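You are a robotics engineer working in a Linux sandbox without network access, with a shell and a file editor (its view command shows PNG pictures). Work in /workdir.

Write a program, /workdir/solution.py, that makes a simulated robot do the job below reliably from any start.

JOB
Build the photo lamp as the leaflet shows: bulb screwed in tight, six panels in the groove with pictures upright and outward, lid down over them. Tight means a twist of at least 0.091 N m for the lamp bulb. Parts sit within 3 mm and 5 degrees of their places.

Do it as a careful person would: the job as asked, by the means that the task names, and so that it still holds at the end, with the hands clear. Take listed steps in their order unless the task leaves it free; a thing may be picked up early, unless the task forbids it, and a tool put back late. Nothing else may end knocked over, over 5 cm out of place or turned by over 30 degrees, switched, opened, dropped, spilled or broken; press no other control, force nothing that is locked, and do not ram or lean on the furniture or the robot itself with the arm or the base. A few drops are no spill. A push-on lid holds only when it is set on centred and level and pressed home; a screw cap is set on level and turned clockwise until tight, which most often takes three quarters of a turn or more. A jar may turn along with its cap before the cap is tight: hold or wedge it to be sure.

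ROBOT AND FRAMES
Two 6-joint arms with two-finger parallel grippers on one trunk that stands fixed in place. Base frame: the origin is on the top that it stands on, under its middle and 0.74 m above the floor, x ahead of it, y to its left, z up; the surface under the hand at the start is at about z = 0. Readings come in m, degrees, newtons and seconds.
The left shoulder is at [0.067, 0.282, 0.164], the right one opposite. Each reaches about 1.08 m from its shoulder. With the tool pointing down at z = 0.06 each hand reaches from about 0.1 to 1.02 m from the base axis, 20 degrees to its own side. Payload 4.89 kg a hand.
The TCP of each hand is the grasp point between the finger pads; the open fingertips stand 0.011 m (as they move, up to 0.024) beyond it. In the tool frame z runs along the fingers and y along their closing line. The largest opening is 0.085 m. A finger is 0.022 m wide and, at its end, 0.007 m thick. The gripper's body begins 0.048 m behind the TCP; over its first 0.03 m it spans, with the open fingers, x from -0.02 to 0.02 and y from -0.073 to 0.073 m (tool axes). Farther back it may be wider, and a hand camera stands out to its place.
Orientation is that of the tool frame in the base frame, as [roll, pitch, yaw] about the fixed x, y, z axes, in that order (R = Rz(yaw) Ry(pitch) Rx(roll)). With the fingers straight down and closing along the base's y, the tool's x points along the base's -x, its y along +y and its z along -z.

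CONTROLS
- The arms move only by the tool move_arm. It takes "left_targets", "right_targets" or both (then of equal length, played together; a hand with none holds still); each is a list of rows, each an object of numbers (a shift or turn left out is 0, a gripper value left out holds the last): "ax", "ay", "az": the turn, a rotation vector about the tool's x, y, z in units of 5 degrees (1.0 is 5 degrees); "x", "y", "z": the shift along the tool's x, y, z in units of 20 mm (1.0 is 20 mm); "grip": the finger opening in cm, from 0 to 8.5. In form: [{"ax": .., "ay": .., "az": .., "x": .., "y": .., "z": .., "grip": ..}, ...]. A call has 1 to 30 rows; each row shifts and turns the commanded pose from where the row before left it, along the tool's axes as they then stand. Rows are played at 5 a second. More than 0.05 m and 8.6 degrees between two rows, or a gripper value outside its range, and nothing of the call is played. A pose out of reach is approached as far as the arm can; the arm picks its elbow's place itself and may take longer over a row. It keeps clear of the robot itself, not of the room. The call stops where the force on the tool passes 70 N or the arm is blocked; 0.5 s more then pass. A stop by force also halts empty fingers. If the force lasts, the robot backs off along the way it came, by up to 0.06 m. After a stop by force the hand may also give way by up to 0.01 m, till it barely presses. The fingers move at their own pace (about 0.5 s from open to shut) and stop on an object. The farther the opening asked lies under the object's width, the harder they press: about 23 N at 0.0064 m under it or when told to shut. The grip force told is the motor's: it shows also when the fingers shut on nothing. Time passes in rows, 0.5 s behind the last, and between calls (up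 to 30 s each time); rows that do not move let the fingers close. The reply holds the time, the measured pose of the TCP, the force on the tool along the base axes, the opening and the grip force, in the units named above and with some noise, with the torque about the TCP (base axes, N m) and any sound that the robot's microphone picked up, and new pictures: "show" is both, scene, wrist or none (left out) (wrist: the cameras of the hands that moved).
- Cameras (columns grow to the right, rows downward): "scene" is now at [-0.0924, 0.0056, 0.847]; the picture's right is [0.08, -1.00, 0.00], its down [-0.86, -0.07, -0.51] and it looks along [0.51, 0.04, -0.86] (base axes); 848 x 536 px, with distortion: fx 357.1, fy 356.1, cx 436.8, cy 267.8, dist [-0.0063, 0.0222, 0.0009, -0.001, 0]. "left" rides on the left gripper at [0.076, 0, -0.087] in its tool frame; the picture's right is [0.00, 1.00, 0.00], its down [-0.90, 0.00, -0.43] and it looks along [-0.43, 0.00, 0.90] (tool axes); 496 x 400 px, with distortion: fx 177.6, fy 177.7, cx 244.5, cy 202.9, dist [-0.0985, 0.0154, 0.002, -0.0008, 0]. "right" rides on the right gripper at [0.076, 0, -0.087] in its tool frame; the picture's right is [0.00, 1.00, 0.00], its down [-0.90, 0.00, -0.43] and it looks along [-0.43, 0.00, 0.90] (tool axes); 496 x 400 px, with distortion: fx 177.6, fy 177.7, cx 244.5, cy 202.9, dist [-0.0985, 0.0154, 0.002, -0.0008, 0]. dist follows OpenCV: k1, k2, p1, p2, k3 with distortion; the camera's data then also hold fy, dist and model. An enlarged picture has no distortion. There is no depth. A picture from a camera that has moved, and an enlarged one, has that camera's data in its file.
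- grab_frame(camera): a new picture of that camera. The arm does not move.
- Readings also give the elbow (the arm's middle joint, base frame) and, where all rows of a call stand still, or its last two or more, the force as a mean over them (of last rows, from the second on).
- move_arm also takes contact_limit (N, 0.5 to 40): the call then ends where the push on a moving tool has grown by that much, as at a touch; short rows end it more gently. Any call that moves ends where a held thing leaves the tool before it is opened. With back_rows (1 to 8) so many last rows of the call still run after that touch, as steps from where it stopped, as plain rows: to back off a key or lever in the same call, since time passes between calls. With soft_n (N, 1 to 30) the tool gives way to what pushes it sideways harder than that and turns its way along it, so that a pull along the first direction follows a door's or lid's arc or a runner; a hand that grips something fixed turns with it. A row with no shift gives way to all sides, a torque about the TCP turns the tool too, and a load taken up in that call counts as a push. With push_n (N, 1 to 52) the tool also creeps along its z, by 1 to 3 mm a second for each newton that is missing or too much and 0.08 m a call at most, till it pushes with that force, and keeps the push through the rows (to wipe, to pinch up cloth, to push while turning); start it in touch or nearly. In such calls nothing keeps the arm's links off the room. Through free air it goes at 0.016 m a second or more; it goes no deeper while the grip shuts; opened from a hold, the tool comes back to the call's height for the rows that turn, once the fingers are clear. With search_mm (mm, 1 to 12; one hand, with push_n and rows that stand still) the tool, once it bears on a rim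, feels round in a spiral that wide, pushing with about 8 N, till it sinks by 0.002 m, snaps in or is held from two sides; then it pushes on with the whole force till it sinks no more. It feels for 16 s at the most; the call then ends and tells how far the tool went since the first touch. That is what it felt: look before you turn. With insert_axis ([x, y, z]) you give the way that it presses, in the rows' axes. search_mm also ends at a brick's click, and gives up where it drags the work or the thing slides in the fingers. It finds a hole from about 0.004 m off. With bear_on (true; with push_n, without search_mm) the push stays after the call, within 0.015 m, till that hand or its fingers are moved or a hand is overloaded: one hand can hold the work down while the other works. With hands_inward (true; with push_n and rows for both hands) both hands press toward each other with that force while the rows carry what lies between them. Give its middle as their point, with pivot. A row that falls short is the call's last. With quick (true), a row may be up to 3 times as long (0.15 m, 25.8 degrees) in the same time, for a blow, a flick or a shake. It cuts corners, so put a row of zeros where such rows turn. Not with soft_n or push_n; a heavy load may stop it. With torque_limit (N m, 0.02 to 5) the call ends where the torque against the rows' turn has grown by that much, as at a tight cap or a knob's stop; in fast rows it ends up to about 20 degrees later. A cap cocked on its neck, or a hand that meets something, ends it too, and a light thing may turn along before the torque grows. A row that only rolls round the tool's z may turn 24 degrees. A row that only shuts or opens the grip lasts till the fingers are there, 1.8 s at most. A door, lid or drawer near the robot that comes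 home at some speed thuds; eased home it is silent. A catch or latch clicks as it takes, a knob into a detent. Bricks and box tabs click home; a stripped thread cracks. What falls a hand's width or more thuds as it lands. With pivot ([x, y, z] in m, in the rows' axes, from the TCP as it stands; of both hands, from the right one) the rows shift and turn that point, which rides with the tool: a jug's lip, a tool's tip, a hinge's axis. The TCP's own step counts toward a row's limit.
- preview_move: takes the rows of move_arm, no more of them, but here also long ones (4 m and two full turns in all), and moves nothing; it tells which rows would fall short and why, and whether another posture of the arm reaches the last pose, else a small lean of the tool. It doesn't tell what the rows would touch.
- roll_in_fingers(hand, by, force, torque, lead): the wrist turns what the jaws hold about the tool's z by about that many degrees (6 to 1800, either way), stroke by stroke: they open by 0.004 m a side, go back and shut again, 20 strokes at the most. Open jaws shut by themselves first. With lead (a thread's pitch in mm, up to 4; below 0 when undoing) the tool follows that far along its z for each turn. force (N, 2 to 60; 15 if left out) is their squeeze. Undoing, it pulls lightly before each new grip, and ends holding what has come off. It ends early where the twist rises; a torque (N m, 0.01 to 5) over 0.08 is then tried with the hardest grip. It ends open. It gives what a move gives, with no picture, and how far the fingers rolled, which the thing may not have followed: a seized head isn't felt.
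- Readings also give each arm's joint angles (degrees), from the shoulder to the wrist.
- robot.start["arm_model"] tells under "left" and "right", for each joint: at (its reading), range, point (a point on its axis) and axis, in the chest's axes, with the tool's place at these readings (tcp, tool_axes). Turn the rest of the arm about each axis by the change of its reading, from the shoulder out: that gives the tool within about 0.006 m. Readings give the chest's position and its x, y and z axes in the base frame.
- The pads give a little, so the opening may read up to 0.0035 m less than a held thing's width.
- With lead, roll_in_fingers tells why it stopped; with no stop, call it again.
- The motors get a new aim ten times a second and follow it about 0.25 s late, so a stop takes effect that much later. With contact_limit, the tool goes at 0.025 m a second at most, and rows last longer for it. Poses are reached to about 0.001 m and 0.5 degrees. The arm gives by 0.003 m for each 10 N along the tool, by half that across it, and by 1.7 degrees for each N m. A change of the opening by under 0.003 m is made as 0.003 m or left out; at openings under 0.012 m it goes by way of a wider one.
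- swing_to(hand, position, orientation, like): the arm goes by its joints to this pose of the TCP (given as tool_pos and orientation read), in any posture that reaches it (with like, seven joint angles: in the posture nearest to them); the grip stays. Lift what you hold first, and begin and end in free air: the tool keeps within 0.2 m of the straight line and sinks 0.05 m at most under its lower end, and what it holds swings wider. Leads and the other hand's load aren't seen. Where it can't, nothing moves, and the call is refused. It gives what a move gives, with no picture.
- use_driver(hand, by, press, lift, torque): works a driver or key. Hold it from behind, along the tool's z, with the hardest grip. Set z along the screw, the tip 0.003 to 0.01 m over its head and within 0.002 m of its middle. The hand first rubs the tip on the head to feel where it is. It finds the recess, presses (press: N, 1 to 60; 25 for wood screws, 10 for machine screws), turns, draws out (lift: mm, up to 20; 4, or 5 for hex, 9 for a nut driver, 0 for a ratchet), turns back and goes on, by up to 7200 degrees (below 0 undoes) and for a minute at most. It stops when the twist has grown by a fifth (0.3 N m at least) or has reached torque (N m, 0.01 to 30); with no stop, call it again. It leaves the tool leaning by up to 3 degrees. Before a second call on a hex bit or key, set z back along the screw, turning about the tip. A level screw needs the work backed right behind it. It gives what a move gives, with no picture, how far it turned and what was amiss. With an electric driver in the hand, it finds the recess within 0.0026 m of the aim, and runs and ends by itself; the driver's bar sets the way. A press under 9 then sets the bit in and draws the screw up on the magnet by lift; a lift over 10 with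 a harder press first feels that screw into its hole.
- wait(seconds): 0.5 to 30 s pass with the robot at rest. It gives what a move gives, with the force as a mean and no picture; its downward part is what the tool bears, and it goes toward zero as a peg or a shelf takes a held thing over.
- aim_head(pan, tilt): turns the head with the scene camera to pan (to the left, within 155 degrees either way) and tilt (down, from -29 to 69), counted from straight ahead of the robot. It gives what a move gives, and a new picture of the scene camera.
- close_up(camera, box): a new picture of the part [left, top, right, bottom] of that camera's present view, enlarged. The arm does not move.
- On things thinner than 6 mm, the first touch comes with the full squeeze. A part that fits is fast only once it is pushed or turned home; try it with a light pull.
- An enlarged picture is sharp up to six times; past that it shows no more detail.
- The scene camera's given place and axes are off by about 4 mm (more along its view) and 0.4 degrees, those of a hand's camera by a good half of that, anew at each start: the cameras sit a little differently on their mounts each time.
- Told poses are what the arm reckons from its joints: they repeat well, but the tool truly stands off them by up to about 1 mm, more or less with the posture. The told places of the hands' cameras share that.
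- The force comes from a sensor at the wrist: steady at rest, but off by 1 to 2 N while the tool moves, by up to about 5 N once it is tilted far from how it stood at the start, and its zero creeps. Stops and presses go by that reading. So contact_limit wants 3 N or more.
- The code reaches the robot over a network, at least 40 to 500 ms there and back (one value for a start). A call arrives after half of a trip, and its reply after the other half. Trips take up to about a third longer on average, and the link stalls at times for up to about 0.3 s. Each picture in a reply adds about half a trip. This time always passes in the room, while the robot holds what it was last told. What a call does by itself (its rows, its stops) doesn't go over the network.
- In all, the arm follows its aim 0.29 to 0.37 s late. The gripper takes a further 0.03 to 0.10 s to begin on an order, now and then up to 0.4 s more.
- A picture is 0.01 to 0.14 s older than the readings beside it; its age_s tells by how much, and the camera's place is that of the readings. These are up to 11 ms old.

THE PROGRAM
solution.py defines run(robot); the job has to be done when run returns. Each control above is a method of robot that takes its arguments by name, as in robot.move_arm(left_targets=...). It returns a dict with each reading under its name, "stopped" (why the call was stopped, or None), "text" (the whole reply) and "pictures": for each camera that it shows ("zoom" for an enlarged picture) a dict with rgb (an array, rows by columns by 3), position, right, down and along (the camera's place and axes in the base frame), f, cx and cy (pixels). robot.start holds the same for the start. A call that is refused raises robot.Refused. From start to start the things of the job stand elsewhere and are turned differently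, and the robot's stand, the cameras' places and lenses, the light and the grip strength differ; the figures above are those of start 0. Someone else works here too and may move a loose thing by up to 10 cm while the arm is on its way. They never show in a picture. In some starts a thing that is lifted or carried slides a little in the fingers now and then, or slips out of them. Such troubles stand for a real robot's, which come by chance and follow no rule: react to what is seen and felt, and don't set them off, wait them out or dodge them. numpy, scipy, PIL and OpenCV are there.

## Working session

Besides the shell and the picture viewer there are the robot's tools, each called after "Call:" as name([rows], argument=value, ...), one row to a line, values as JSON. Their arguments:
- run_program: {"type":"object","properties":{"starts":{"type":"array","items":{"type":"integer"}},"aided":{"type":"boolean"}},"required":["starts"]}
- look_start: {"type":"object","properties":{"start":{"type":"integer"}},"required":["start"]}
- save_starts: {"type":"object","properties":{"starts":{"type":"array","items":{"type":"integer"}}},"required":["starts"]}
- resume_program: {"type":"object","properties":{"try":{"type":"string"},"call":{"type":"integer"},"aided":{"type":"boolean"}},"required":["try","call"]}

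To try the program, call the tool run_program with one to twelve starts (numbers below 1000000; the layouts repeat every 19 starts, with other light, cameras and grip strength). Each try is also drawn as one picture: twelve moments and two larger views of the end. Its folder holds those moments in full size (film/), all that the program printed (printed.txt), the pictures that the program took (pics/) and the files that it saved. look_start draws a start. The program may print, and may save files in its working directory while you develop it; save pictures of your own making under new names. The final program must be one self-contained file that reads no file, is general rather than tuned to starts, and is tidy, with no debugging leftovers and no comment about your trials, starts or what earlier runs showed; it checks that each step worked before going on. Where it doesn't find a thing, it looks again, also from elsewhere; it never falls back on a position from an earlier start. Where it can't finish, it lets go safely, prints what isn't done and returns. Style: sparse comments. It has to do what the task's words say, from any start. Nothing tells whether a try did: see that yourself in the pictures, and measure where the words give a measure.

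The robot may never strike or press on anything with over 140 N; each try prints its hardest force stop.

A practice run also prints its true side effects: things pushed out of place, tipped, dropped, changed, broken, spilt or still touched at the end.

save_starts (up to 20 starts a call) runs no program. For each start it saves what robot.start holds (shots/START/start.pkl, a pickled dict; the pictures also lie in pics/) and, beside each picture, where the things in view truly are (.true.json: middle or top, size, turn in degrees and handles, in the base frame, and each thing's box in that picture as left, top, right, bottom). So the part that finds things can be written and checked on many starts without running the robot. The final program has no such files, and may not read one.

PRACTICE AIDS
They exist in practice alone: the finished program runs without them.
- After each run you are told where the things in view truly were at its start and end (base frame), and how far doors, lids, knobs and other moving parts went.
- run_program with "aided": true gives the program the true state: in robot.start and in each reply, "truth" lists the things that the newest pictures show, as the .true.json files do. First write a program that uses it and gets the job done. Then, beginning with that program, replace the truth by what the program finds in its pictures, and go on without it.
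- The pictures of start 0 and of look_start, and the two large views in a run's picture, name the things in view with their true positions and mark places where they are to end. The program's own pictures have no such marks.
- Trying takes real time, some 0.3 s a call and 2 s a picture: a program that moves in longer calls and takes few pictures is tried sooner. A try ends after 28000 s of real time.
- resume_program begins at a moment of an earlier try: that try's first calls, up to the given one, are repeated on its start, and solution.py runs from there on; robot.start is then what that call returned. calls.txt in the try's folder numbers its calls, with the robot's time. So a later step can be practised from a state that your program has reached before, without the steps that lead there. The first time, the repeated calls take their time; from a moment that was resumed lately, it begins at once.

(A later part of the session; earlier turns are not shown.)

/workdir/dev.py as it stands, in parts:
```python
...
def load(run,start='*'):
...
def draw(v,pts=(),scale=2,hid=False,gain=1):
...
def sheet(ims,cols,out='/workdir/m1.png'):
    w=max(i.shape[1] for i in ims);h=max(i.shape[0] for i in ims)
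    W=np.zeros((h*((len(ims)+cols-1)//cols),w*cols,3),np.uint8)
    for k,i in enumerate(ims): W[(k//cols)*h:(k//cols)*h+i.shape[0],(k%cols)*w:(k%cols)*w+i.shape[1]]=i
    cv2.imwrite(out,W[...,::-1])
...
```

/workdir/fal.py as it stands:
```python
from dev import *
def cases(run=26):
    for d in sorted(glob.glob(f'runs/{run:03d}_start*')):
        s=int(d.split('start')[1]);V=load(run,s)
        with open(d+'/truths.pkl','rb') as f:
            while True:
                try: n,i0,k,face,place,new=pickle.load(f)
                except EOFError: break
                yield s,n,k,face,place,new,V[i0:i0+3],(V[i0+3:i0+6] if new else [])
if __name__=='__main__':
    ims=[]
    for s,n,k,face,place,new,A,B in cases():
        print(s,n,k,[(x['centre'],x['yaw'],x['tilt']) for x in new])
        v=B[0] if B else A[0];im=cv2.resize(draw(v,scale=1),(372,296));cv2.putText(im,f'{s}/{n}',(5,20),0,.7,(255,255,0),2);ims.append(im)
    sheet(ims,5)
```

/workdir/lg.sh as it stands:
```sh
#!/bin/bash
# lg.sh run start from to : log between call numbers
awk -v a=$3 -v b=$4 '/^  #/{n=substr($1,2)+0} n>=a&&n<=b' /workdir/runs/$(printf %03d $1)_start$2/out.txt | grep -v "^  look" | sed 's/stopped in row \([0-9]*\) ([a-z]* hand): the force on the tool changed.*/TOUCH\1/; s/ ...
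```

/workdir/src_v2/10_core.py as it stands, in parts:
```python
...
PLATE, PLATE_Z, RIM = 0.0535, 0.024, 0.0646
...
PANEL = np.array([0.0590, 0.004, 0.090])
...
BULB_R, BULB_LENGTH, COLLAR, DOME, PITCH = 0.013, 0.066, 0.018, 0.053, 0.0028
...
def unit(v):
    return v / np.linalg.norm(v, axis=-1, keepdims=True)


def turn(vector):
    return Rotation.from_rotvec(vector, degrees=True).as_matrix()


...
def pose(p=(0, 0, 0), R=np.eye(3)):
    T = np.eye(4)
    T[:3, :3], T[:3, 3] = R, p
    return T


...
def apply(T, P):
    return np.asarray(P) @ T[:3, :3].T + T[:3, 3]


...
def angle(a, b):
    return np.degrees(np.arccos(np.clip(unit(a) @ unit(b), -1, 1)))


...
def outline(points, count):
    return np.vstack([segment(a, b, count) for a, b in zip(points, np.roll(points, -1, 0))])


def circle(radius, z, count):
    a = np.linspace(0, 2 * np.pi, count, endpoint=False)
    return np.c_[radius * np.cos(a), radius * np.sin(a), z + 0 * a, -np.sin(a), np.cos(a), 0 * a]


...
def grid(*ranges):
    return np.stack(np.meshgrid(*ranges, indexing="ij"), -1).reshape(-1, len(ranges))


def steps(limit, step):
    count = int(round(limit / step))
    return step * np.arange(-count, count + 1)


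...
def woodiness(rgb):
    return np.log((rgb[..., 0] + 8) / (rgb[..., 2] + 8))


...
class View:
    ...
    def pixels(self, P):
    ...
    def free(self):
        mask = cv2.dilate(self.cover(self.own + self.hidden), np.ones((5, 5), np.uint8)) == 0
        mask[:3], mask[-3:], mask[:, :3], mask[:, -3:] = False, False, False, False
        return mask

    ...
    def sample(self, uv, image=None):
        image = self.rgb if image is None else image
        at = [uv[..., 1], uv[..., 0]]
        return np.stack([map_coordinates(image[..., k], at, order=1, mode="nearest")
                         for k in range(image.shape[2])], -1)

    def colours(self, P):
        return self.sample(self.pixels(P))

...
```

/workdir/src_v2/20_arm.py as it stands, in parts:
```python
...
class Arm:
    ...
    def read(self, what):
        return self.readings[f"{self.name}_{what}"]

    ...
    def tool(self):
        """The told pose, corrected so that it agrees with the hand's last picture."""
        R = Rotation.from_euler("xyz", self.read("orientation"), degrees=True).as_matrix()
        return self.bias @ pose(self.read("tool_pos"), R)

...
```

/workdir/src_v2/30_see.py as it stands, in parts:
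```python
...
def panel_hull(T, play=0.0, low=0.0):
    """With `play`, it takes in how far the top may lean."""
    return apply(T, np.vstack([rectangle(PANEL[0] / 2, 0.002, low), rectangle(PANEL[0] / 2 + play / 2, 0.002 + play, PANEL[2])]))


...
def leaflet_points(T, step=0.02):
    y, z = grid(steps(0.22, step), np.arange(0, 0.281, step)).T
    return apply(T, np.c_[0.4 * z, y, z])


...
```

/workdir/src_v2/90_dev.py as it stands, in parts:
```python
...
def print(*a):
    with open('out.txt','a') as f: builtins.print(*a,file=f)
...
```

```bash
cd /workdir && grep -n -E "^(turned|twists|tip|base )" runs/027_start37/out.txt | head -16 | cut -c1-200; echo; grep -n -E "^(turned|twists)" runs/027_start{36,20}/out.txt | cut -c1-200;  echo; ./lg.sh 27 24 33 60 170
```

```text
60:base [-0.0387 -0.2584] 3.437274050279138 0.987012987012987 152
66:tip [-0.3048  0.669  -1.4508]
73:base [-0.0431  0.1326] 3.337598220567442 0.9576719576719577 181
78:turned 479.962685455664 None
85:turned 720.1653999321883 None
92:turned 960.2681147014268 None
107:twists [0.0, 0.0, 0.0, 0.13, 0.11, 0.15, 0.16, 0.16, 0.1, 0.29]
108:turned 1085.664804905451 True
129:base [0.8031 0.1509] 2.7044230709654937 0.12105263157894737 23
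130:base [ 5.9871 -2.1261] -7.671493206621709 0.15789473684210525 30
133:base [3.0653 0.2085] -16.839747804780757 0.9901960784313726 202
136:base [0.4843 0.777 ] -16.9721591951745 0.984375 189
180:base [-0.3674  0.4553] -16.909985856157242 0.9738562091503268 149
223:base [ 0.3383 -0.3444] -16.947788323296578 0.8614457831325302 143
248:base [-0.2243  0.8172] -16.9185211097161 0.8671875 111
273:base [ 0.4307 -0.5362] -16.787399548280252 0.8416666666666667 101

runs/027_start36/out.txt:78:turned 479.86501525705364 None
runs/027_start36/out.txt:110:twists [0.0, 0.0, 0.0, 0.03, 0.04, 0.03, 0.06, 0.04, 0.02, 0.07, 0.07, 0.04, 0.03, 0.04, 0.07, 0.07, 0.08, 0.06, 0.08, 0.06, 0.01, 0.05, 0.05, 0.07, 0.07, 0.06, 0.05]
runs/027_start36/out.txt:111:turned 490.16643772611116 False
runs/027_start36/out.txt:118:turned 730.064768412429 None
runs/027_start36/out.txt:125:turned 970.0634341602014 None
runs/027_start36/out.txt:141:twists [0.0, 0.0, 0.0, 0.08, 0.11, 0.13, 0.15, 0.15, 0.18, 0.17, 0.17]
runs/027_start36/out.txt:142:turned 1004.464360644314 True
runs/027_start20/out.txt:64:turned 369.8212083679347 None
runs/027_start20/out.txt:71:turned 609.7090130970704 None
runs/027_start20/out.txt:78:turned 849.6964061481348 None
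runs/027_start20/out.txt:94:twists [0.0, 0.0, 0.0, 0.1, 0.11, 0.13, 0.13, 0.12, 0.14, 0.17, 0.46]
runs/027_start20/out.txt:95:turned 1070.7087287163827 True

 #33 go r [0.3303,-0.1991,0.3503] err [-0.1 -0.2 0.4] [-0.4 -0.1 -0.3] F [0.7,-0.1,0.3] T -0.01 w 0.0851 0.1 
bulb guesses [(0.84,array([0.2208,-0.1377,0.007])),(0.17,array([0.4178,-0.2775,0.0101])),(0.11,array([0.2674,-0.1467,0.0101])),(0.04,array([0.2755,0.0194,0.0101])),(0.04,
bulb near [0.2204 -0.1777 0.0068] 0.7692 [0.2217 -0.1396 0.0232] [0.0092 -0.9998 0.0184]
BULB right neck 0.0
 #38 go r [0.2225,-0.1613,0.137] err [0.2 0.1 0.2] [-0.2 0.2 -0.2] F [0.3,0.1,0.3] T 0.02 w 0.0851 0.1 
bulb fit [0.0013 -0.0003 0.0003 0.554 -0.3962] 0.8548 [0.2218 -0.1729 0.0225] [-0.0005 -0.9997 0.0253]
 #41 go r [0.2221,-0.1611,0.0908] err [0. 0.2 0.1] [-0.2 0.2 -0.] F [0.0,0.4,0.2] T 0.02 w 0.0851 0.0 
bulb fit [-0.0007 -0.0001 -0.0008 0.0713 -0.741] 0.6532 [0.2217 -0.1721 0.0232] [-0.0018 -0.9993 0.0382]
 #44 go r [0.222,-0.1605,0.0715] err [-0.2 -0.3 -0.] [-0. 0.1 0.1] F [0.1,0.1,0.1] T 0.01 w 0.0388 0.1 
 #45 go r [0.2225,-0.1602,0.0454] err [0. 0. 0.] [0. 0. 0.] F [0.9,0.6,1.3] T 0.0 w 0.0388 0.1 TOUCH9
Trouble with the bulb: something is in the way of the fingers at the bulb
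FAIL run fit_the_bulb pick_bulb
 #50 go r [0.2219,-0.1605,0.1054] err [-0.8 -0.4 0.] [-0. -0.1 0.] F [-0.1,0.2,-0.4] T 0.0 w 0.0388 0.1 
CHECKPOINT 50 the bulb
 #51 go r [0.329,-0.1995,0.3509] err [-1.2 -0.4 1.1] [-0.2 -0.4 0.1] F [0.2,0.3,-0.2] T 0.0 w 0.0388 0.0 
bulb guesses [(0.86,array([0.2297,-0.1382,0.0087])),(0.15,array([0.3952,-0.3085,0.0101])),(0.12,array([0.2704,-0.1468,0.0102])),(0.06,array([0.2455,0.0166,0.0101])),(0.01
bulb near [0.2293 -0.1782 0.0086] 0.7367 [0.2304 -0.1399 0.0235] [0.0021 -0.9998 0.0175]
BULB right ends 0.0
 #56 go r [0.2302,-0.1718,0.1315] err [-0.4 0.5 1.1] [-0.2 -0.3 -0.1] F [0.2,0.4,0.0] T 0.02 w 0.0851 0.1 
bulb fit [0.001 -0.0004 0.0003 -1.2442 -0.5435] 0.9193 [0.2301 -0.1733 0.0231] [0.0238 -0.9994 0.027]
 #59 go r [0.2297,-0.1722,0.0856] err [-0.6 0.4 1.] [-0.1 -0.2 -0.5] F [0.2,0.1,-0.1] T 0.01 w 0.0851 0.1 
bulb fit [0.0007 0.0001 -0.0001 -0.3893 -0.7834] 0.5241 [0.2302 -0.1732 0.0223] [0.0306 -0.9987 0.0407]
```

```bash
cd /workdir && ./lg.sh 27 37 78 104 150; echo; ./lg.sh 27 36 76 96 130 | head -14
```

```text
 #80 go l [0.3268,-0.0518,0.0833] err [-1.5 0.7 1.] [0. 0.2 -0.] F [-0.1,0.2,0.5] T 0.01 w 0.0387 0.0 
 #81 grip l [0.3268,-0.0513,0.0836] err [-1.5 1.2 1.3] [0.1 0.2 -0.] F [0.4,2.2,1.3] T 0.01 w 0.0259 31.6 
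 #82 go l [0.3268,-0.0513,0.0836] err [-1.5 1.2 2.3] [0.1 0.2 0.1] F [0.1,4.4,3.1] T 0.02 w 0.0259 31.8 
 #83 go l [0.326,-0.0514,0.0823] err [-2.3 1.1 1.] [-0.2 0.1 -0.3] F [-2.9,0.4,0.3] T 0.01 w 0.0259 32.1 
turned 479.9626 None
 #84 grip l [0.327,-0.0515,0.0831] err [-1.3 1. 1.8] [-0.2 0.1 0.2] F [0.6,-0.4,0.7] T -0.02 w 0.0397 0.0 
 #85 go l [0.3269,-0.052,0.0891] err [-1.1 0.7 2.8] [-0.2 0.1 0.2] F [0.7,-0.3,0.1] T -0.01 w 0.0397 0.2 
 #86 go l [0.3279,-0.0522,0.0815] err [-1.2 1.1 2.1] [-0.4 0.1 0.3] F [0.5,-0.1,0.3] T 0.01 w 0.0397 0.1 
 #87 grip l [0.3278,-0.0528,0.0817] err [-1.3 0.5 2.3] [-0. 0.2 -0.2] F [-3.0,0.5,0.6] T 0.03 w 0.0256 32.0 
 #88 go l [0.3278,-0.0528,0.0817] err [-1.3 0.5 3.3] [-0. 0.2 -0.2] F [-3.7,0.9,3.0] T 0.02 w 0.0256 31.8 
 #89 go l [0.3286,-0.0534,0.0798] err [-0.5 -0.1 1.4] [-0.1 -0.2 0.] F [2.1,-0.4,0.2] T 0.01 w 0.0256 31.9 
turned 720.1653 None
 #90 grip l [0.3278,-0.0523,0.0808] err [-1.3 1. 2.4] [0. 0.3 0.] F [0.1,0.0,-0.2] T 0.0 w 0.0397 0.0 
 #92 go l [0.3284,-0.0527,0.0868] err [0.4 -0. 2.4] [-0.2 0.1 0.1] F [0.4,0.0,-0.4] T -0.01 w 0.0397 0.1 
 #93 go l [0.3274,-0.0525,0.0805] err [-0.2 0.1 2.5] [-0.4 0.1 0.1] F [0.3,-0.2,0.7] T 0.0 w 0.0397 0.1 
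 #94 grip l [0.3273,-0.0532,0.0813] err [-0.3 -0.6 3.3] [0. 0.1 0.1] F [-1.3,-1.0,2.3] T -0.01 w 0.0253 31.7 
 #95 go l [0.3273,-0.0532,0.0813] err [-0.3 -0.6 4.3] [0. 0.1 0.1] F [-1.3,0.2,5.9] T 0.01 w 0.0253 31.2 
 #96 go l [0.3263,-0.0519,0.0797] err [-1.3 0.7 2.7] [0.1 0.3 0.2] F [-4.1,0.2,1.3] T 0.03 w 0.0253 32.3 
turned 960.2681 None
 #97 grip l [0.3263,-0.0519,0.0797] err [-1.3 0.7 2.7] [0.1 0.5 0.2] F [0.5,0.1,0.3] T 0.01 w 0.039 0.1 
 #99 go l [0.3281,-0.0529,0.0859] err [0.1 -0.2 3.4] [-0.3 -0.1 0.3] F [-0.1,-0.1,0.1] T -0.02 w 0.039 0.1 
 #100 go l [0.328,-0.053,0.0787] err [0.1 -0.6 3.5] [-0.1 0.1 0.5] F [0.2,0.2,0.3] T 0.02 w 0.039 0.1 
 #101 grip l [0.328,-0.0529,0.0789] err [0.1 -0.5 3.7] [-0.1 0.1 0.] F [-0.1,1.3,1.3] T 0.0 w 0.0259 31.9 
 #102 go l [0.328,-0.0529,0.0789] err [0.1 -0.5 4.7] [-0.1 0.1 0.] F [-0.4,1.0,3.0] T 0.01 w 0.0259 32.2 
 #104 go l [0.3279,-0.051,0.078] err [0. 0. 0.] [0. 0. 0.] F [1.1,-0.5,0.7] T -0.11 w 0.0259 31.8 STOP13 the torque grew by the amount asked; the comm

 #77 go l [0.2858,-0.0407,0.1329] err [0.4 0.2 -1.1] [-0. 0.3 -0.] F [0.1,0.1,0.5] T -0.01 w 0.0396 0.1 
base [-0.189 0.2011] -12.7054 0.8677 164
 #80 go l [0.2846,-0.0408,0.0832] err [0. 0.3 -1.9] [-0.1 0.5 -0.2] F [0.1,0.6,1.4] T 0.01 w 0.0396 0.0 
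 #81 grip l [0.285,-0.0407,0.0836] err [0.4 0.4 -1.5] [-0.1 -0.1 -0.1] F [2.2,1.2,1.7] T 0.03 w 0.0259 33.8 
 #82 go l [0.2849,-0.0407,0.0836] err [0.3 0.4 -0.5] [-0.2 -0.1 -0.1] F [3.6,1.1,3.2] T 0.02 w 0.0259 33.3 
 #83 go l [0.2846,-0.0414,0.0818] err [0.1 -0.4 -2.3] [0.1 0. 0.1] F [0.1,0.4,0.1] T -0.01 w 0.0259 33.3 
turned 479.8650 None
 #84 grip l [0.2846,-0.0415,0.0826] err [0. -0.5 -1.5] [0. 0.1 0.1] F [-0.2,0.1,0.6] T 0.0 w 0.0389 0.4 
 #85 go l [0.2843,-0.0409,0.0853] err [-0.7 0. -0.8] [-0. 0.3 -0.1] F [0.4,-0.3,0.0] T -0.01 w 0.0389 0.1 
 #86 go l [0.2853,-0.0413,0.0823] err [-0.4 -0.4 -0.7] [-0.1 0. -0.1] F [-0.1,0.2,0.3] T 0.0 w 0.0389 0.0 
 #87 grip l [0.2845,-0.0413,0.0824] err [-1.2 -0.4 -0.6] [-0. 0.1 -0.1] F [-2.4,0.2,1.9] T -0.01 w 0.0259 34.6 
 #88 go l [0.2845,-0.0413,0.0824] err [-1.2 -0.4 0.4] [-0.1 0.2 -0.1] F [-3.6,0.9,3.7] T 0.0 w 0.0259 33.7 
 #89 go l [0.2837,-0.0418,0.0823] err [0. 0. 0.] [0. 0. 0.] F [-1.4,-0.2,1.0] T -0.01 w 0.0259 33.8 STOP3 the torque grew by the a
 #90 go l [0.2837,-0.0418,0.0823] err [0. 0. 3.] [-0. 0. 0.] F [-1.7,1.5,8.3] T 0.02 w 0.0259 33.6 
```

```bash
cd /workdir && cat > t9.py <<'E'
from dev import *
V=load(27,24)
for i,v in enumerate(V[:16]): print(i,v.hand,v.tool[:3,3].round(3),end='; ')
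sheet([draw(v,scale=1) for v in V[10:16]],3)
E
python t9.py
```

```text
0 right [ 0.33  -0.201  0.35 ]; 1 right [ 0.284 -0.013  0.17 ]; 2 right [ 0.265 -0.033  0.135]; 3 right [ 0.284 -0.051  0.17 ]; 4 right [ 0.303 -0.033  0.135]; 5 left [ 0.303 -0.034  0.17 ]; 6 left [ 0.286 -0.011  0.134]; 7 left [ 0.264 -0.03   0.169]; 8 left [ 0.282 -0.051  0.135]; 9 right [ 0.33  -0.2    0.351]; 10 right [ 0.33  -0.2    0.351]; 11 right [ 0.222 -0.162  0.138]; 12 right [ 0.222 -0.162  0.091]; 13 left [0.5   0.29  0.438]; 14 right [ 0.222 -0.161  0.046]; 15 right [ 0.329 -0.2    0.351]; 
```

View /workdir/m1.png

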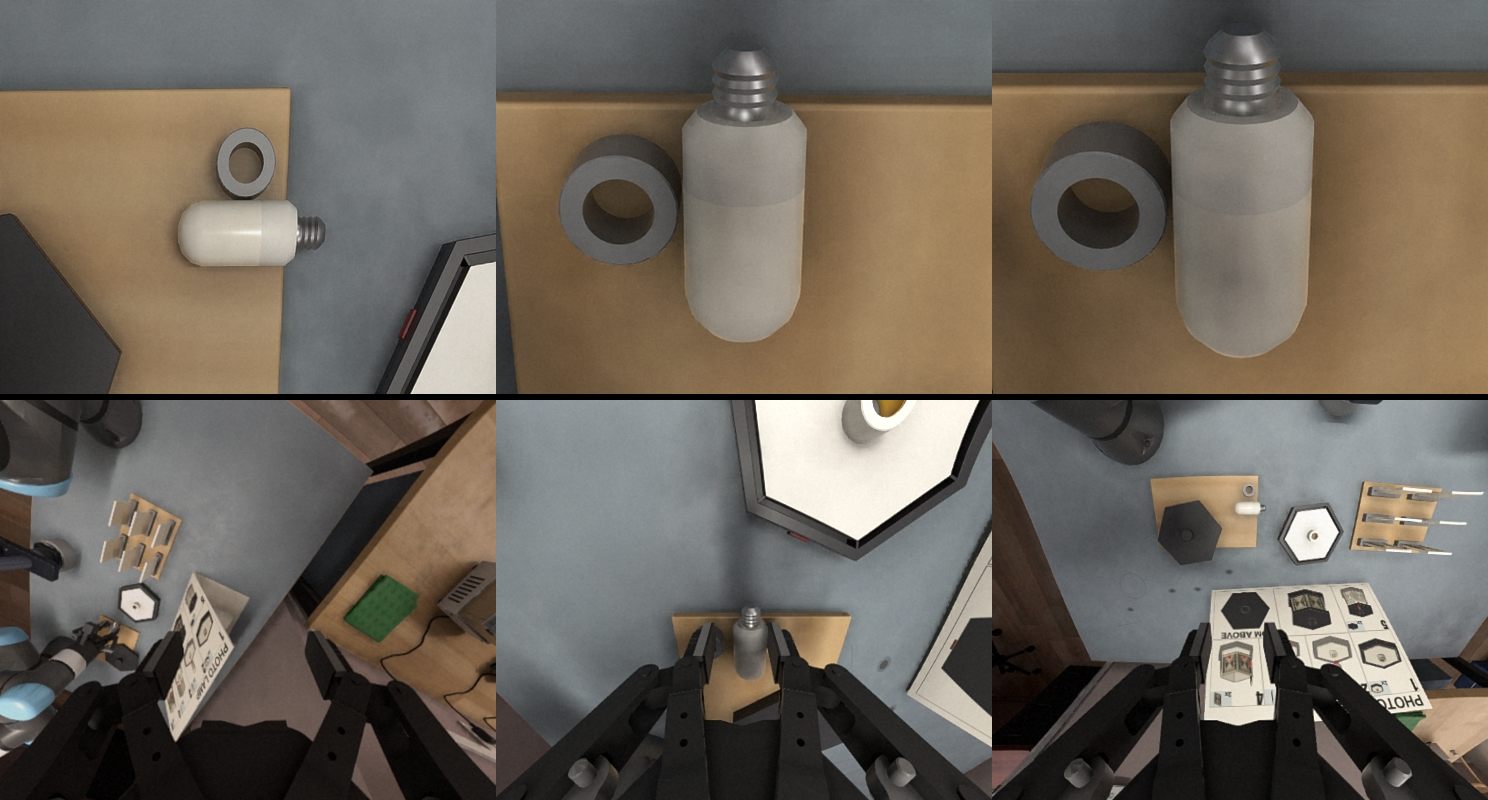

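```bash
cd /workdir && ls runs/027_start24 | head -30 | tr '\n' ' '; head -c 900 truth.txt; echo; for d in runs/024_* runs/027_*; do echo $d $(grep -m1 "^bulb near" $d/out.txt | sed 's/  */ /g' | awk -F'[][]' '{print $4}') "|" $(grep "^lid \[" $d/out.txt | tail -1 | awk -F'[][]' '{print $4}') "|" $(grep "^board" $d/out.txt | sed -n '1p;$p' | awk -F'[][]' '{print $2}'); done
```

```text
calls.txt film film.png out.txt pics printed.txt solution.py state0.pkl state147.pkl state168.pkl state188.pkl state209.pkl state229.pkl state249.pkl state270.pkl state31.pkl state50.pkl views.pkl ==  0 [0.2523, 0.2949, 0.2764] [-179.9, 0.2, -180.0] [0.3869, 0.0361, 0.3128] [180.0, 0.0, 180.0] [4.7, 59.5] [-0.0001, 0.0, 0.1641]
   photo lamp base [0.227, 0.008, 0.02] [0.15, 0.13, 0.04] -19.0 0 [0.0, 0.04] 
   photo panel [0.142, 0.278, 0.054] [0.059, 0.004, 0.09] -92.0 3 [0.009, 0.099] 
   photo panel [0.194, 0.276, 0.054] [0.059, 0.004, 0.09] -92.0 0 [0.009, 0.099] 
   photo panel [0.252, 0.274, 0.054] [0.059, 0.004, 0.09] -92.0 3 [0.009, 0.099] 
   photo panel [0.138, 0.178, 0.054] [0.059, 0.004, 0.09] -92.0 3 [0.009, 0.099] 
   photo panel [0.19, 0.176, 0.054] [0.059, 0.004, 0.09] -92.0 0 [0.009, 0.099] 
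   photo panel [0.248, 0.174, 0.054] [0.059, 0.004, 0.09] -92.0 3 [0.009, 0.099] 
   photo lamp lid [0.153, -0.249, 0.026] [0.15, 0.13, 0.034] -4.0 0 [0.009, 0.043] 
   lamp bulb [0.142, -0.13, 0.043] [0.026, 0.026, 0.066] -89.0 0 [0.01, 0.076] 
   photo lamp leaflet [0.489, -0
runs/024_start0 0.1427 -0.1283 0.0103 | | 0.1928 0.2256 0.1929 0.2266
runs/024_start10 0.2796 -0.1944 0.0219 | 0.2544 -0.4145 0.0106 | 0.2419 0.1146 0.2421 0.1146
runs/024_start11 0.3019 -0.2164 0.0214 | 0.2538 -0.404 0.0099 | 0.2945 0.1145 0.2967 0.1142
runs/024_start2 0.2014 -0.3621 0.0237 | 0.2313 -0.4823 0.0106 | 0.2284 0.0869 0.2298 0.0869
runs/024_start4 0.2924 -0.2646 0.0229 | 0.3319 -0.373 0.009 | 0.2759 0.1515 0.277 0.1503
runs/024_start6 0.315 -0.2022 0.0207 | | 0.2969 0.2018 0.2969 0.202
runs/024_start8 0.2585 -0.3068 0.022 | 0.2976 -0.4734 0.0103 | 0.2789 0.0732 0.2792 0.0729
runs/024_start9 0.3619 -0.2528 0.0244 | 0.2436 -0.3963 0.0111 | 0.2837 0.1365 0.285 0.1363
runs/027_start14 0.2481 -0.2884 0.0232 | 0.2459 -0.4705 0.0105 | 0.2269 0.0777 0.2286 0.0771
runs/027_start15 0.3392 -0.2752 0.0248 | 0.3078 -0.4057 0.0104 | 0.2931 0.1257 0.2937 0.1265
runs/027_start19 0.1427 -0.1296 0.0104 | 0.1533 -0.2489 0.0111 | 0.1932 0.2263 0.1916 0.2265
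runs/027_start20 0.1807 -0.3269 0.0095 | 0.2299 -0.5206 0.01 | 0.2425 0.0246 0.2419 0.025
runs/027_start22 0.3145 -0.2301 0.0216 | 0.3224 -0.4267 0.0103 | 0.2728 0.1295 0.2753 0.1297
runs/027_start24 0.2217 -0.1396 0.0232 | 0.2824 -0.3085 0.0107 | 0.2397 0.1761 0.2404 0.1766
runs/027_start26 0.3256 -0.2528 0.0237 | 0.3245 -0.3697 0.0105 | 0.2897 0.1334 0.2918 0.1338
runs/027_start31 0.3262 -0.1946 0.0231 | 0.3448 -0.3269 0.0086 | 0.2891 0.2233 0.2906 0.2231
runs/027_start32 0.2457 -0.2515 0.0209 | 0.3049 -0.3426 0.0103 | 0.2788 0.1681 0.278 0.1673
runs/027_start35 0.2295 -0.1219 0.0246 | 0.2838 -0.2571 0.0103 | 0.2369 0.2332 0.2383 0.2329
runs/027_start36 0.2643 -0.2233 0.0209 | 0.2193 -0.3452 0.0105 | 0.2427 0.1708 0.2456 0.1716
runs/027_start37 0.3303 -0.1523 0.0226 | 0.2306 -0.3518 0.01 | 0.2893 0.1802 0.2895 0.1798
```

```bash
cd /workdir
cat > t9.py <<'E'
from fal import *
ims=[]
for s,n,k,face,place,new,A,B in cases():
    if (s,n) in ((0,0),(3,0),(12,0),(5,2),(7,4),(13,0),(1,4),(7,2)):
        v=B[0];rgb=cv2.GaussianBlur(v.rgb,(0,0),1.2);h=woodiness(rgb);free=v.free()
        h0=np.percentile(h[free&(rgb.mean(-1)>35)],20)
        m=cv2.applyColorMap(np.clip((h-h0+.1)/.8*255,0,255).astype(np.uint8),cv2.COLORMAP_TURBO)[...,::-1]
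        g=np.log((rgb[...,1]+8)/np.sqrt((rgb[...,0]+8)*(rgb[...,2]+8)));g0=np.median(g[free&(h<h0+.04)])
        m2=cv2.applyColorMap(np.clip((g-g0+.08)/.16*255,0,255).astype(np.uint8),cv2.COLORMAP_TURBO)[...,::-1]
        ims+= [cv2.resize(x,(372,296)) for x in (m,m2)]
sheet(ims,4)
E
python t9.py
```

```text
(no output)
```

View /workdir/m1.png

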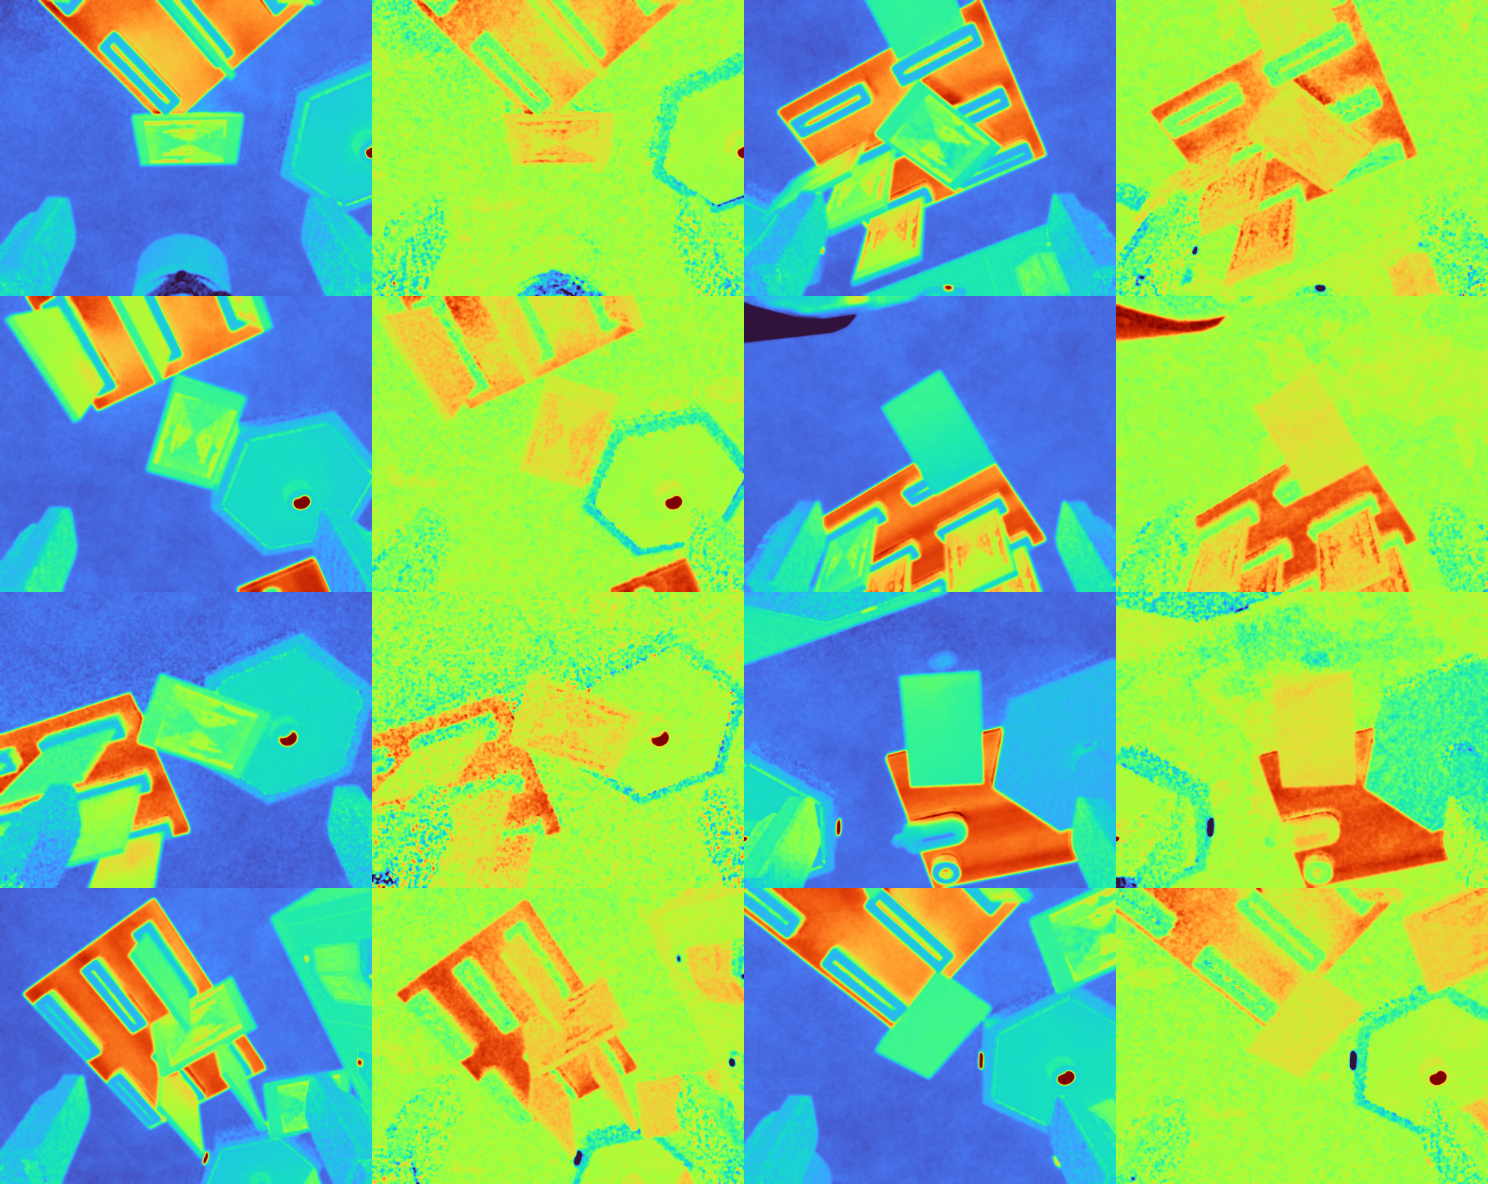

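```bash
cd /workdir && cat > t10.py <<'E'
from fal import *
import time
def creaminess(rgb):
    return np.log(rgb + 8) @ [-1, 4, -3]

def slab(cell):
    """Points on a panel about its middle, each with its share of the surface as an outward vector."""
    counts = np.ceil(PANEL / cell).astype(int)
    parts = []
    for k, side in product(range(3), (0.5, -0.5)):
        P = grid(*([side] if i == k else (np.arange(n) + 0.5) / n - 0.5 for i, n in enumerate(counts))) * PANEL
        parts.append(np.c_[P, np.tile(2 * side * np.eye(3)[k] * PANEL[1] / PANEL[k] / len(P), (len(P), 1))])
    return np.vstack(parts)

def panel_map(view, white):
    """1 where the picture has a panel's colour, -1 where it has not, 0 where it can't tell."""
    hue = creaminess(cv2.GaussianBlur(view.rgb, (0, 0), 1.0)) - white
    return np.clip(np.minimum(hue - LO, HI - hue) / 0.03, -1, 1).astype(np.float32) * view.free()
LO,HI=.06,.5
def search_panel(views, white, middle, spread, guess=None):
    rng = np.random.default_rng(0)
    maps = [panel_map(view, white) for view in views]
    def cover(p, R, cell):
        points = slab(cell)
        P = p[:, None] + np.einsum("nij,mj->nmi", R, points[:, :3])
        gain = area = 0
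        for view, image in zip(views, maps):
            blur = max(0.35 * cell * view.focal[0] / np.linalg.norm(view.eye - middle), 0.5)
            u, v = np.moveaxis(np.clip(view.pixels(P).round(), 0, view.size - 1).astype(int), -1, 0)
            facing = np.maximum(np.einsum("nij,ni->nj", R, unit(view.eye - p)) @ points[:, 3:].T, 0)
            gain = gain + (cv2.GaussianBlur(image, (0, 0), blur)[v, u] * facing).sum(1)
        return gain / len(views) + 30 * np.minimum(P[..., 2].min(1) + 0.001, 0)
    if guess is None:
        p = grid(steps(spread, 0.006), steps(spread, 0.006), np.arange(0.002, 0.06, 0.008)) + middle * [1, 1, 0]
        likely = sum(view.sample(view.pixels(p), cv2.GaussianBlur(image, (0, 0), 0.01 * view.focal[0] / np.linalg.norm(view.eye - middle))[..., None])[:, 0] for view, image in zip(views, maps))
        p = p[rng.choice(np.argsort(-likely)[:1000], 12000)]
        R = Rotation.from_euler("yxz", np.c_[rng.normal(0, 10, len(p)), 90 + rng.normal(0, 1, len(p)) * (3 + 900 * p[:, 2]), rng.uniform(0, 360, len(p))], degrees=True).as_matrix()
        sizes = np.geomspace(0.008, 0.0006, 14)
    else:
        p, R = apply(guess, [PANEL[2] / 2 * Z]), guess[None, :3, :3]
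        sizes = np.geomspace(0.004, 0.0003, 10)
    for size in sizes:
        cell = np.clip(4 * size, 0.004, 0.015)
        score = cover(p, R, cell)
        best = np.argsort(-score)[:int(np.ceil(size / 0.0001))]
        T, top = pose(p[best[0]], R[best[0]]) @ pose(-PANEL[2] / 2 * Z), score[best[0]]
        k = rng.choice(best, int(100000 * cell))
        noise = rng.normal(0, size, (len(k), 6)) * rng.random((len(k), 1))
        p, R = np.r_[p[best], p[k] + noise[:, :3]], np.r_[R[best], R[k] @ turn(1500 * noise[:, 3:])]
    return top, T
def white_of(s):
    V=load(26,s);v=V[2];B=v.state['base'];B=V[5].state['base']
    return np.median([np.median(creaminess(v.colours(apply(B,circle(.035,PLATE_Z,40)[:,:3])))) for v in V[1:5]])
def prep(v,others):
    st=v.state;v.hidden=list(v.hidden)+[leaflet_points(st['leaflet'])]+[panel_hull(T,.002) for T in others]
def box(T): return apply(T,np.vstack([outline(np.array([[.0295,y,0],[-.0295,y,0],[-.0295,y,.09],[.0295,y,.09]]),10)[:,:3] for y in (-.002,.002)]))
if __name__=='__main__':
    ims=[];done={};res={}
    for s,n,k,face,place,new,A,B in cases():
        w=white_of(s);oth=done.setdefault(s,[])
        for v in A+B: prep(v,oth)
        t=time.time();sc,T=search_panel(A,w,place,.17);t1=time.time()-t
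        c=apply(T,.045*Z);line=f'{s}/{n} w{w:.2f} A {sc:.2f}'
        if new:
            c0=np.array(new[0]['centre']);sb,T2=search_panel(B,w,c,.03,T);line+=f' err {((c-c0)*1000).round(0)} B {sb:.2f} err {((apply(T2,.045*Z)-c0)*1000).round(1)} tilt {angle(T2[:3,2],np.sign(T2[2,2])*Z):.0f} true {new[0]["tilt"]} n{len(new)}';T=T2
            oth.append(T);res[s,n]=T
        print(line,f'{t1:.1f}s')
        v=B[0] if B else A[0];im=cv2.resize(draw(v,[(box(T),(255,0,0))],scale=1,hid=True),(372,296));cv2.putText(im,f'{s}/{n}',(5,20),0,.7,(255,255,0),2);ims.append(im)
    sheet(ims,5);pickle.dump(res,open('fallen.pkl','wb'))
E
python t10.py
```

```text
0/0 w0.12 A 0.81 err [-1.  2. -9.] B 0.83 err [ 1.4 -0.  -5.9] tilt 90 true 90 n1 0.8s
0/2 w0.12 A 0.32 err [ -7. -12. -47.] B 0.35 err [ -4.1  -3.9 -47.9] tilt 89 true 10 n1 0.8s
1/0 w0.13 A 0.90 err [  2.  -1. -10.] B 0.84 err [ 2.8 -0.9 -3.2] tilt 80 true 106 n1 0.7s
1/2 w0.13 A 0.56 err [ -7. -18. -40.] B 0.25 err [ -3.8 -10.2 -37.3] tilt 72 true 16 n1 0.7s
1/4 w0.13 A 0.38 err [  5. -14.  20.] B 0.59 err [ 6.3 -1.8 -1.3] tilt 80 true 90 n3 0.7s
12/0 w0.15 A 0.87 err [ 1.  0. -1.] B 0.83 err [ 1.  -0.6 -0.5] tilt 90 true 90 n1 0.7s
12/2 w0.15 A 0.38 err [ -4.   6. -52.] B 0.06 err [ -2.5  -7.5 -41.5] tilt 89 true 4 n1 0.7s
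12/4 w0.15 A 0.28 err [ -8.   6. -43.] B 0.04 err [ -8.9   3.1 -27.8] tilt 61 true 5 n1 0.7s
13/0 w0.15 A 0.92 err [  5.   1. -14.] B 0.80 err [  3.5  -1.  -11.4] tilt 87 true 108 n1 0.7s
13/2 w0.15 A 0.88 err [ 0. -0. -1.] B 0.88 err [ 0.4 -0.3 -1. ] tilt 90 true 90 n1 0.7s
13/4 w0.15 A 0.26 err [ -8.   4. -51.] B -0.05 err [-16.9   5.  -33.9] tilt 71 true 1 n2 0.7s
16/0 w0.05 A 0.82 err [-0. -0. -1.] B 0.86 err [-0.5  0.1 -1. ] tilt 90 true 90 n1 0.7s
16/2 w0.05 A 0.12 err [ 2. -2. -1.] B 0.22 err [1.1 0.  2.3] tilt 1 true 3 n1 0.7s
16/4 w0.05 A 0.93 err [ 27. 184. -64.] B 0.42 err [ 25.9 179.9 -47.4] tilt 84 true 3 n2 0.7s
3/0 w0.12 A 0.94 err [ -1.   2. -11.] B 0.90 err [-0.2  0.1 -1.9] tilt 89 true 90 n1 0.7s
3/2 w0.12 A 0.69 err [ 2. -0. -4.] B 0.74 err [ 1.  -0.9 -4.3] tilt 90 true 90 n1 0.7s
3/4 w0.12 A 0.39 err [-50.  48. -24.] B 0.13 err [-28.8  43.9 -26.4] tilt 90 true 94 n1 0.7s
5/0 w0.19 A 0.90 err [ 1.  1. -9.] B 0.89 err [ 1.7  0.1 -3.6] tilt 80 true 106 n1 0.7s
5/2 w0.19 A 0.90 err [-6. -2. -5.] B 0.91 err [-2.2  0.8 -2. ] tilt 83 true 98 n1 0.7s
5/4 w0.19 A 0.44 err [ -1.  12. -43.] B 0.31 err [  0.9  14.9 -46.2] tilt 88 true 26 n1 0.7s
7/0 w0.12 A 0.87 err [  2.  -2. -10.] B 0.77 err [ 0.5 -1.  -2.4] tilt 83 true 97 n1 0.7s
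7/2 w0.12 A 0.58 err [-27. -10. -35.] B 0.28 err [ -7.   -9.5 -29. ] tilt 86 true 90 n1 0.7s
7/4 w0.12 A 0.92 err [-0. -0. -7.] B 0.88 err [ 0.5  0.1 -3. ] tilt 89 true 91 n1 0.7s
```

```bash
cd /workdir && python - <<'E'
s=open('t10.py').read()
s=s.replace("gain = gain + (cv2.GaussianBlur(image, (0, 0), blur)[v, u] * facing).sum(1)","near = np.sum((view.eye - middle) ** 2) / ((view.eye - P) ** 2).sum(2)\n            gain = gain + (cv2.GaussianBlur(image, (0, 0), blur)[v, u] * facing * near).sum(1)")
s=s.replace("max(0.35 * cell","max(0.25 * cell")
s=s.replace("v=B[0] if B else A[0];im=cv2.resize(draw(v,[(box(T),(255,0,0))],scale=1,hid=True),(372,296))","v=B[0] if B else A[0];v.rgb=v.rgb*.7+40+40*panel_map(v,w)[...,None]*[0,1,0];im=cv2.resize(draw(v,[(box(T),(255,0,0))],scale=1,hid=True),(372,296))")
open('t10.py','w').write(s)
E
python t10.py
```

```text
0/0 w0.12 A 0.77 err [ 0.  1. -2.] B 0.85 err [ 0.6 -1.1 -1.7] tilt 90 true 90 n1 1.0s
0/2 w0.12 A 0.38 err [ -4. -13.  -4.] B 0.25 err [ -5.2 -19.6 -20.1] tilt 67 true 10 n1 0.9s
1/0 w0.13 A 0.94 err [ 3. -1.  1.] B 0.84 err [ 1.9 -0.9  0.7] tilt 76 true 106 n1 0.9s
1/2 w0.13 A 0.59 err [ -6. -18. -29.] B 0.26 err [ -4.9 -14.2 -32.9] tilt 84 true 16 n1 1.0s
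1/4 w0.13 A 0.45 err [ -0. -22.  32.] B 0.52 err [ 1.5 -4.5 15.2] tilt 75 true 90 n3 0.9s
12/0 w0.15 A 0.88 err [ 1. -0.  1.] B 0.85 err [0.1 0.3 3.7] tilt 90 true 90 n1 0.9s
12/2 w0.15 A 0.42 err [-11.   9. -30.] B 0.17 err [-2.3  2.9 -9.7] tilt 36 true 4 n1 0.9s
12/4 w0.15 A 0.33 err [ -8.  10. -26.] B 0.17 err [ -6.8   2.7 -15.5] tilt 35 true 5 n1 0.9s
13/0 w0.15 A 0.95 err [ 7.  1. -1.] B 0.82 err [1.  0.1 0.8] tilt 71 true 108 n1 0.9s
13/2 w0.15 A 0.89 err [ 0.  0. -1.] B 0.91 err [ 0.1 -0.4  0.2] tilt 90 true 90 n1 0.9s
13/4 w0.15 A 0.28 err [ -9.   5. -42.] B -0.02 err [-16.    8.6 -27. ] tilt 59 true 1 n2 0.9s
16/0 w0.05 A 0.78 err [-0. -0. -1.] B 0.88 err [-0.4  0.4 -0.5] tilt 90 true 90 n1 0.9s
16/2 w0.05 A 0.18 err [ 1. -0. -3.] B 0.25 err [1.3 0.2 0.9] tilt 1 true 3 n1 0.9s
16/4 w0.05 A 1.11 err [ 32. 171.  -2.] B 0.31 err [ 23.9 164.6 -24.5] tilt 80 true 3 n2 0.9s
3/0 w0.12 A 1.04 err [ 0. -0.  3.] B 0.89 err [-0.   0.1  0.8] tilt 90 true 90 n1 0.9s
3/2 w0.12 A 0.72 err [ 1. -0. -3.] B 0.76 err [ 0.7 -0.4 -0.8] tilt 89 true 90 n1 0.8s
3/4 w0.12 A 0.41 err [-45.  45.  -5.] B 0.06 err [-44.3  49.6  -6.1] tilt 85 true 94 n1 0.9s
5/0 w0.19 A 0.94 err [ 2.  0. -2.] B 0.91 err [ 2.2 -0.1 -0.4] tilt 80 true 106 n1 0.9s
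5/2 w0.19 A 0.78 err [-6.  0. -1.] B 0.93 err [-1.7  0.7  0.6] tilt 82 true 98 n1 0.9s
5/4 w0.19 A 0.50 err [-1.  0.  1.] B 0.35 err [-2.   0.6 -0.7] tilt 29 true 26 n1 0.9s
7/0 w0.12 A 0.87 err [ 1. -1. -4.] B 0.80 err [ 0.5 -0.9  0.2] tilt 84 true 97 n1 0.9s
7/2 w0.12 A 0.70 err [-46. -22.  25.] B 0.13 err [-20.8 -19.6  15.2] tilt 70 true 90 n1 0.9s
7/4 w0.12 A 0.90 err [-0. -0. -2.] B 0.91 err [0.4 0.  0.2] tilt 89 true 91 n1 0.9s
```

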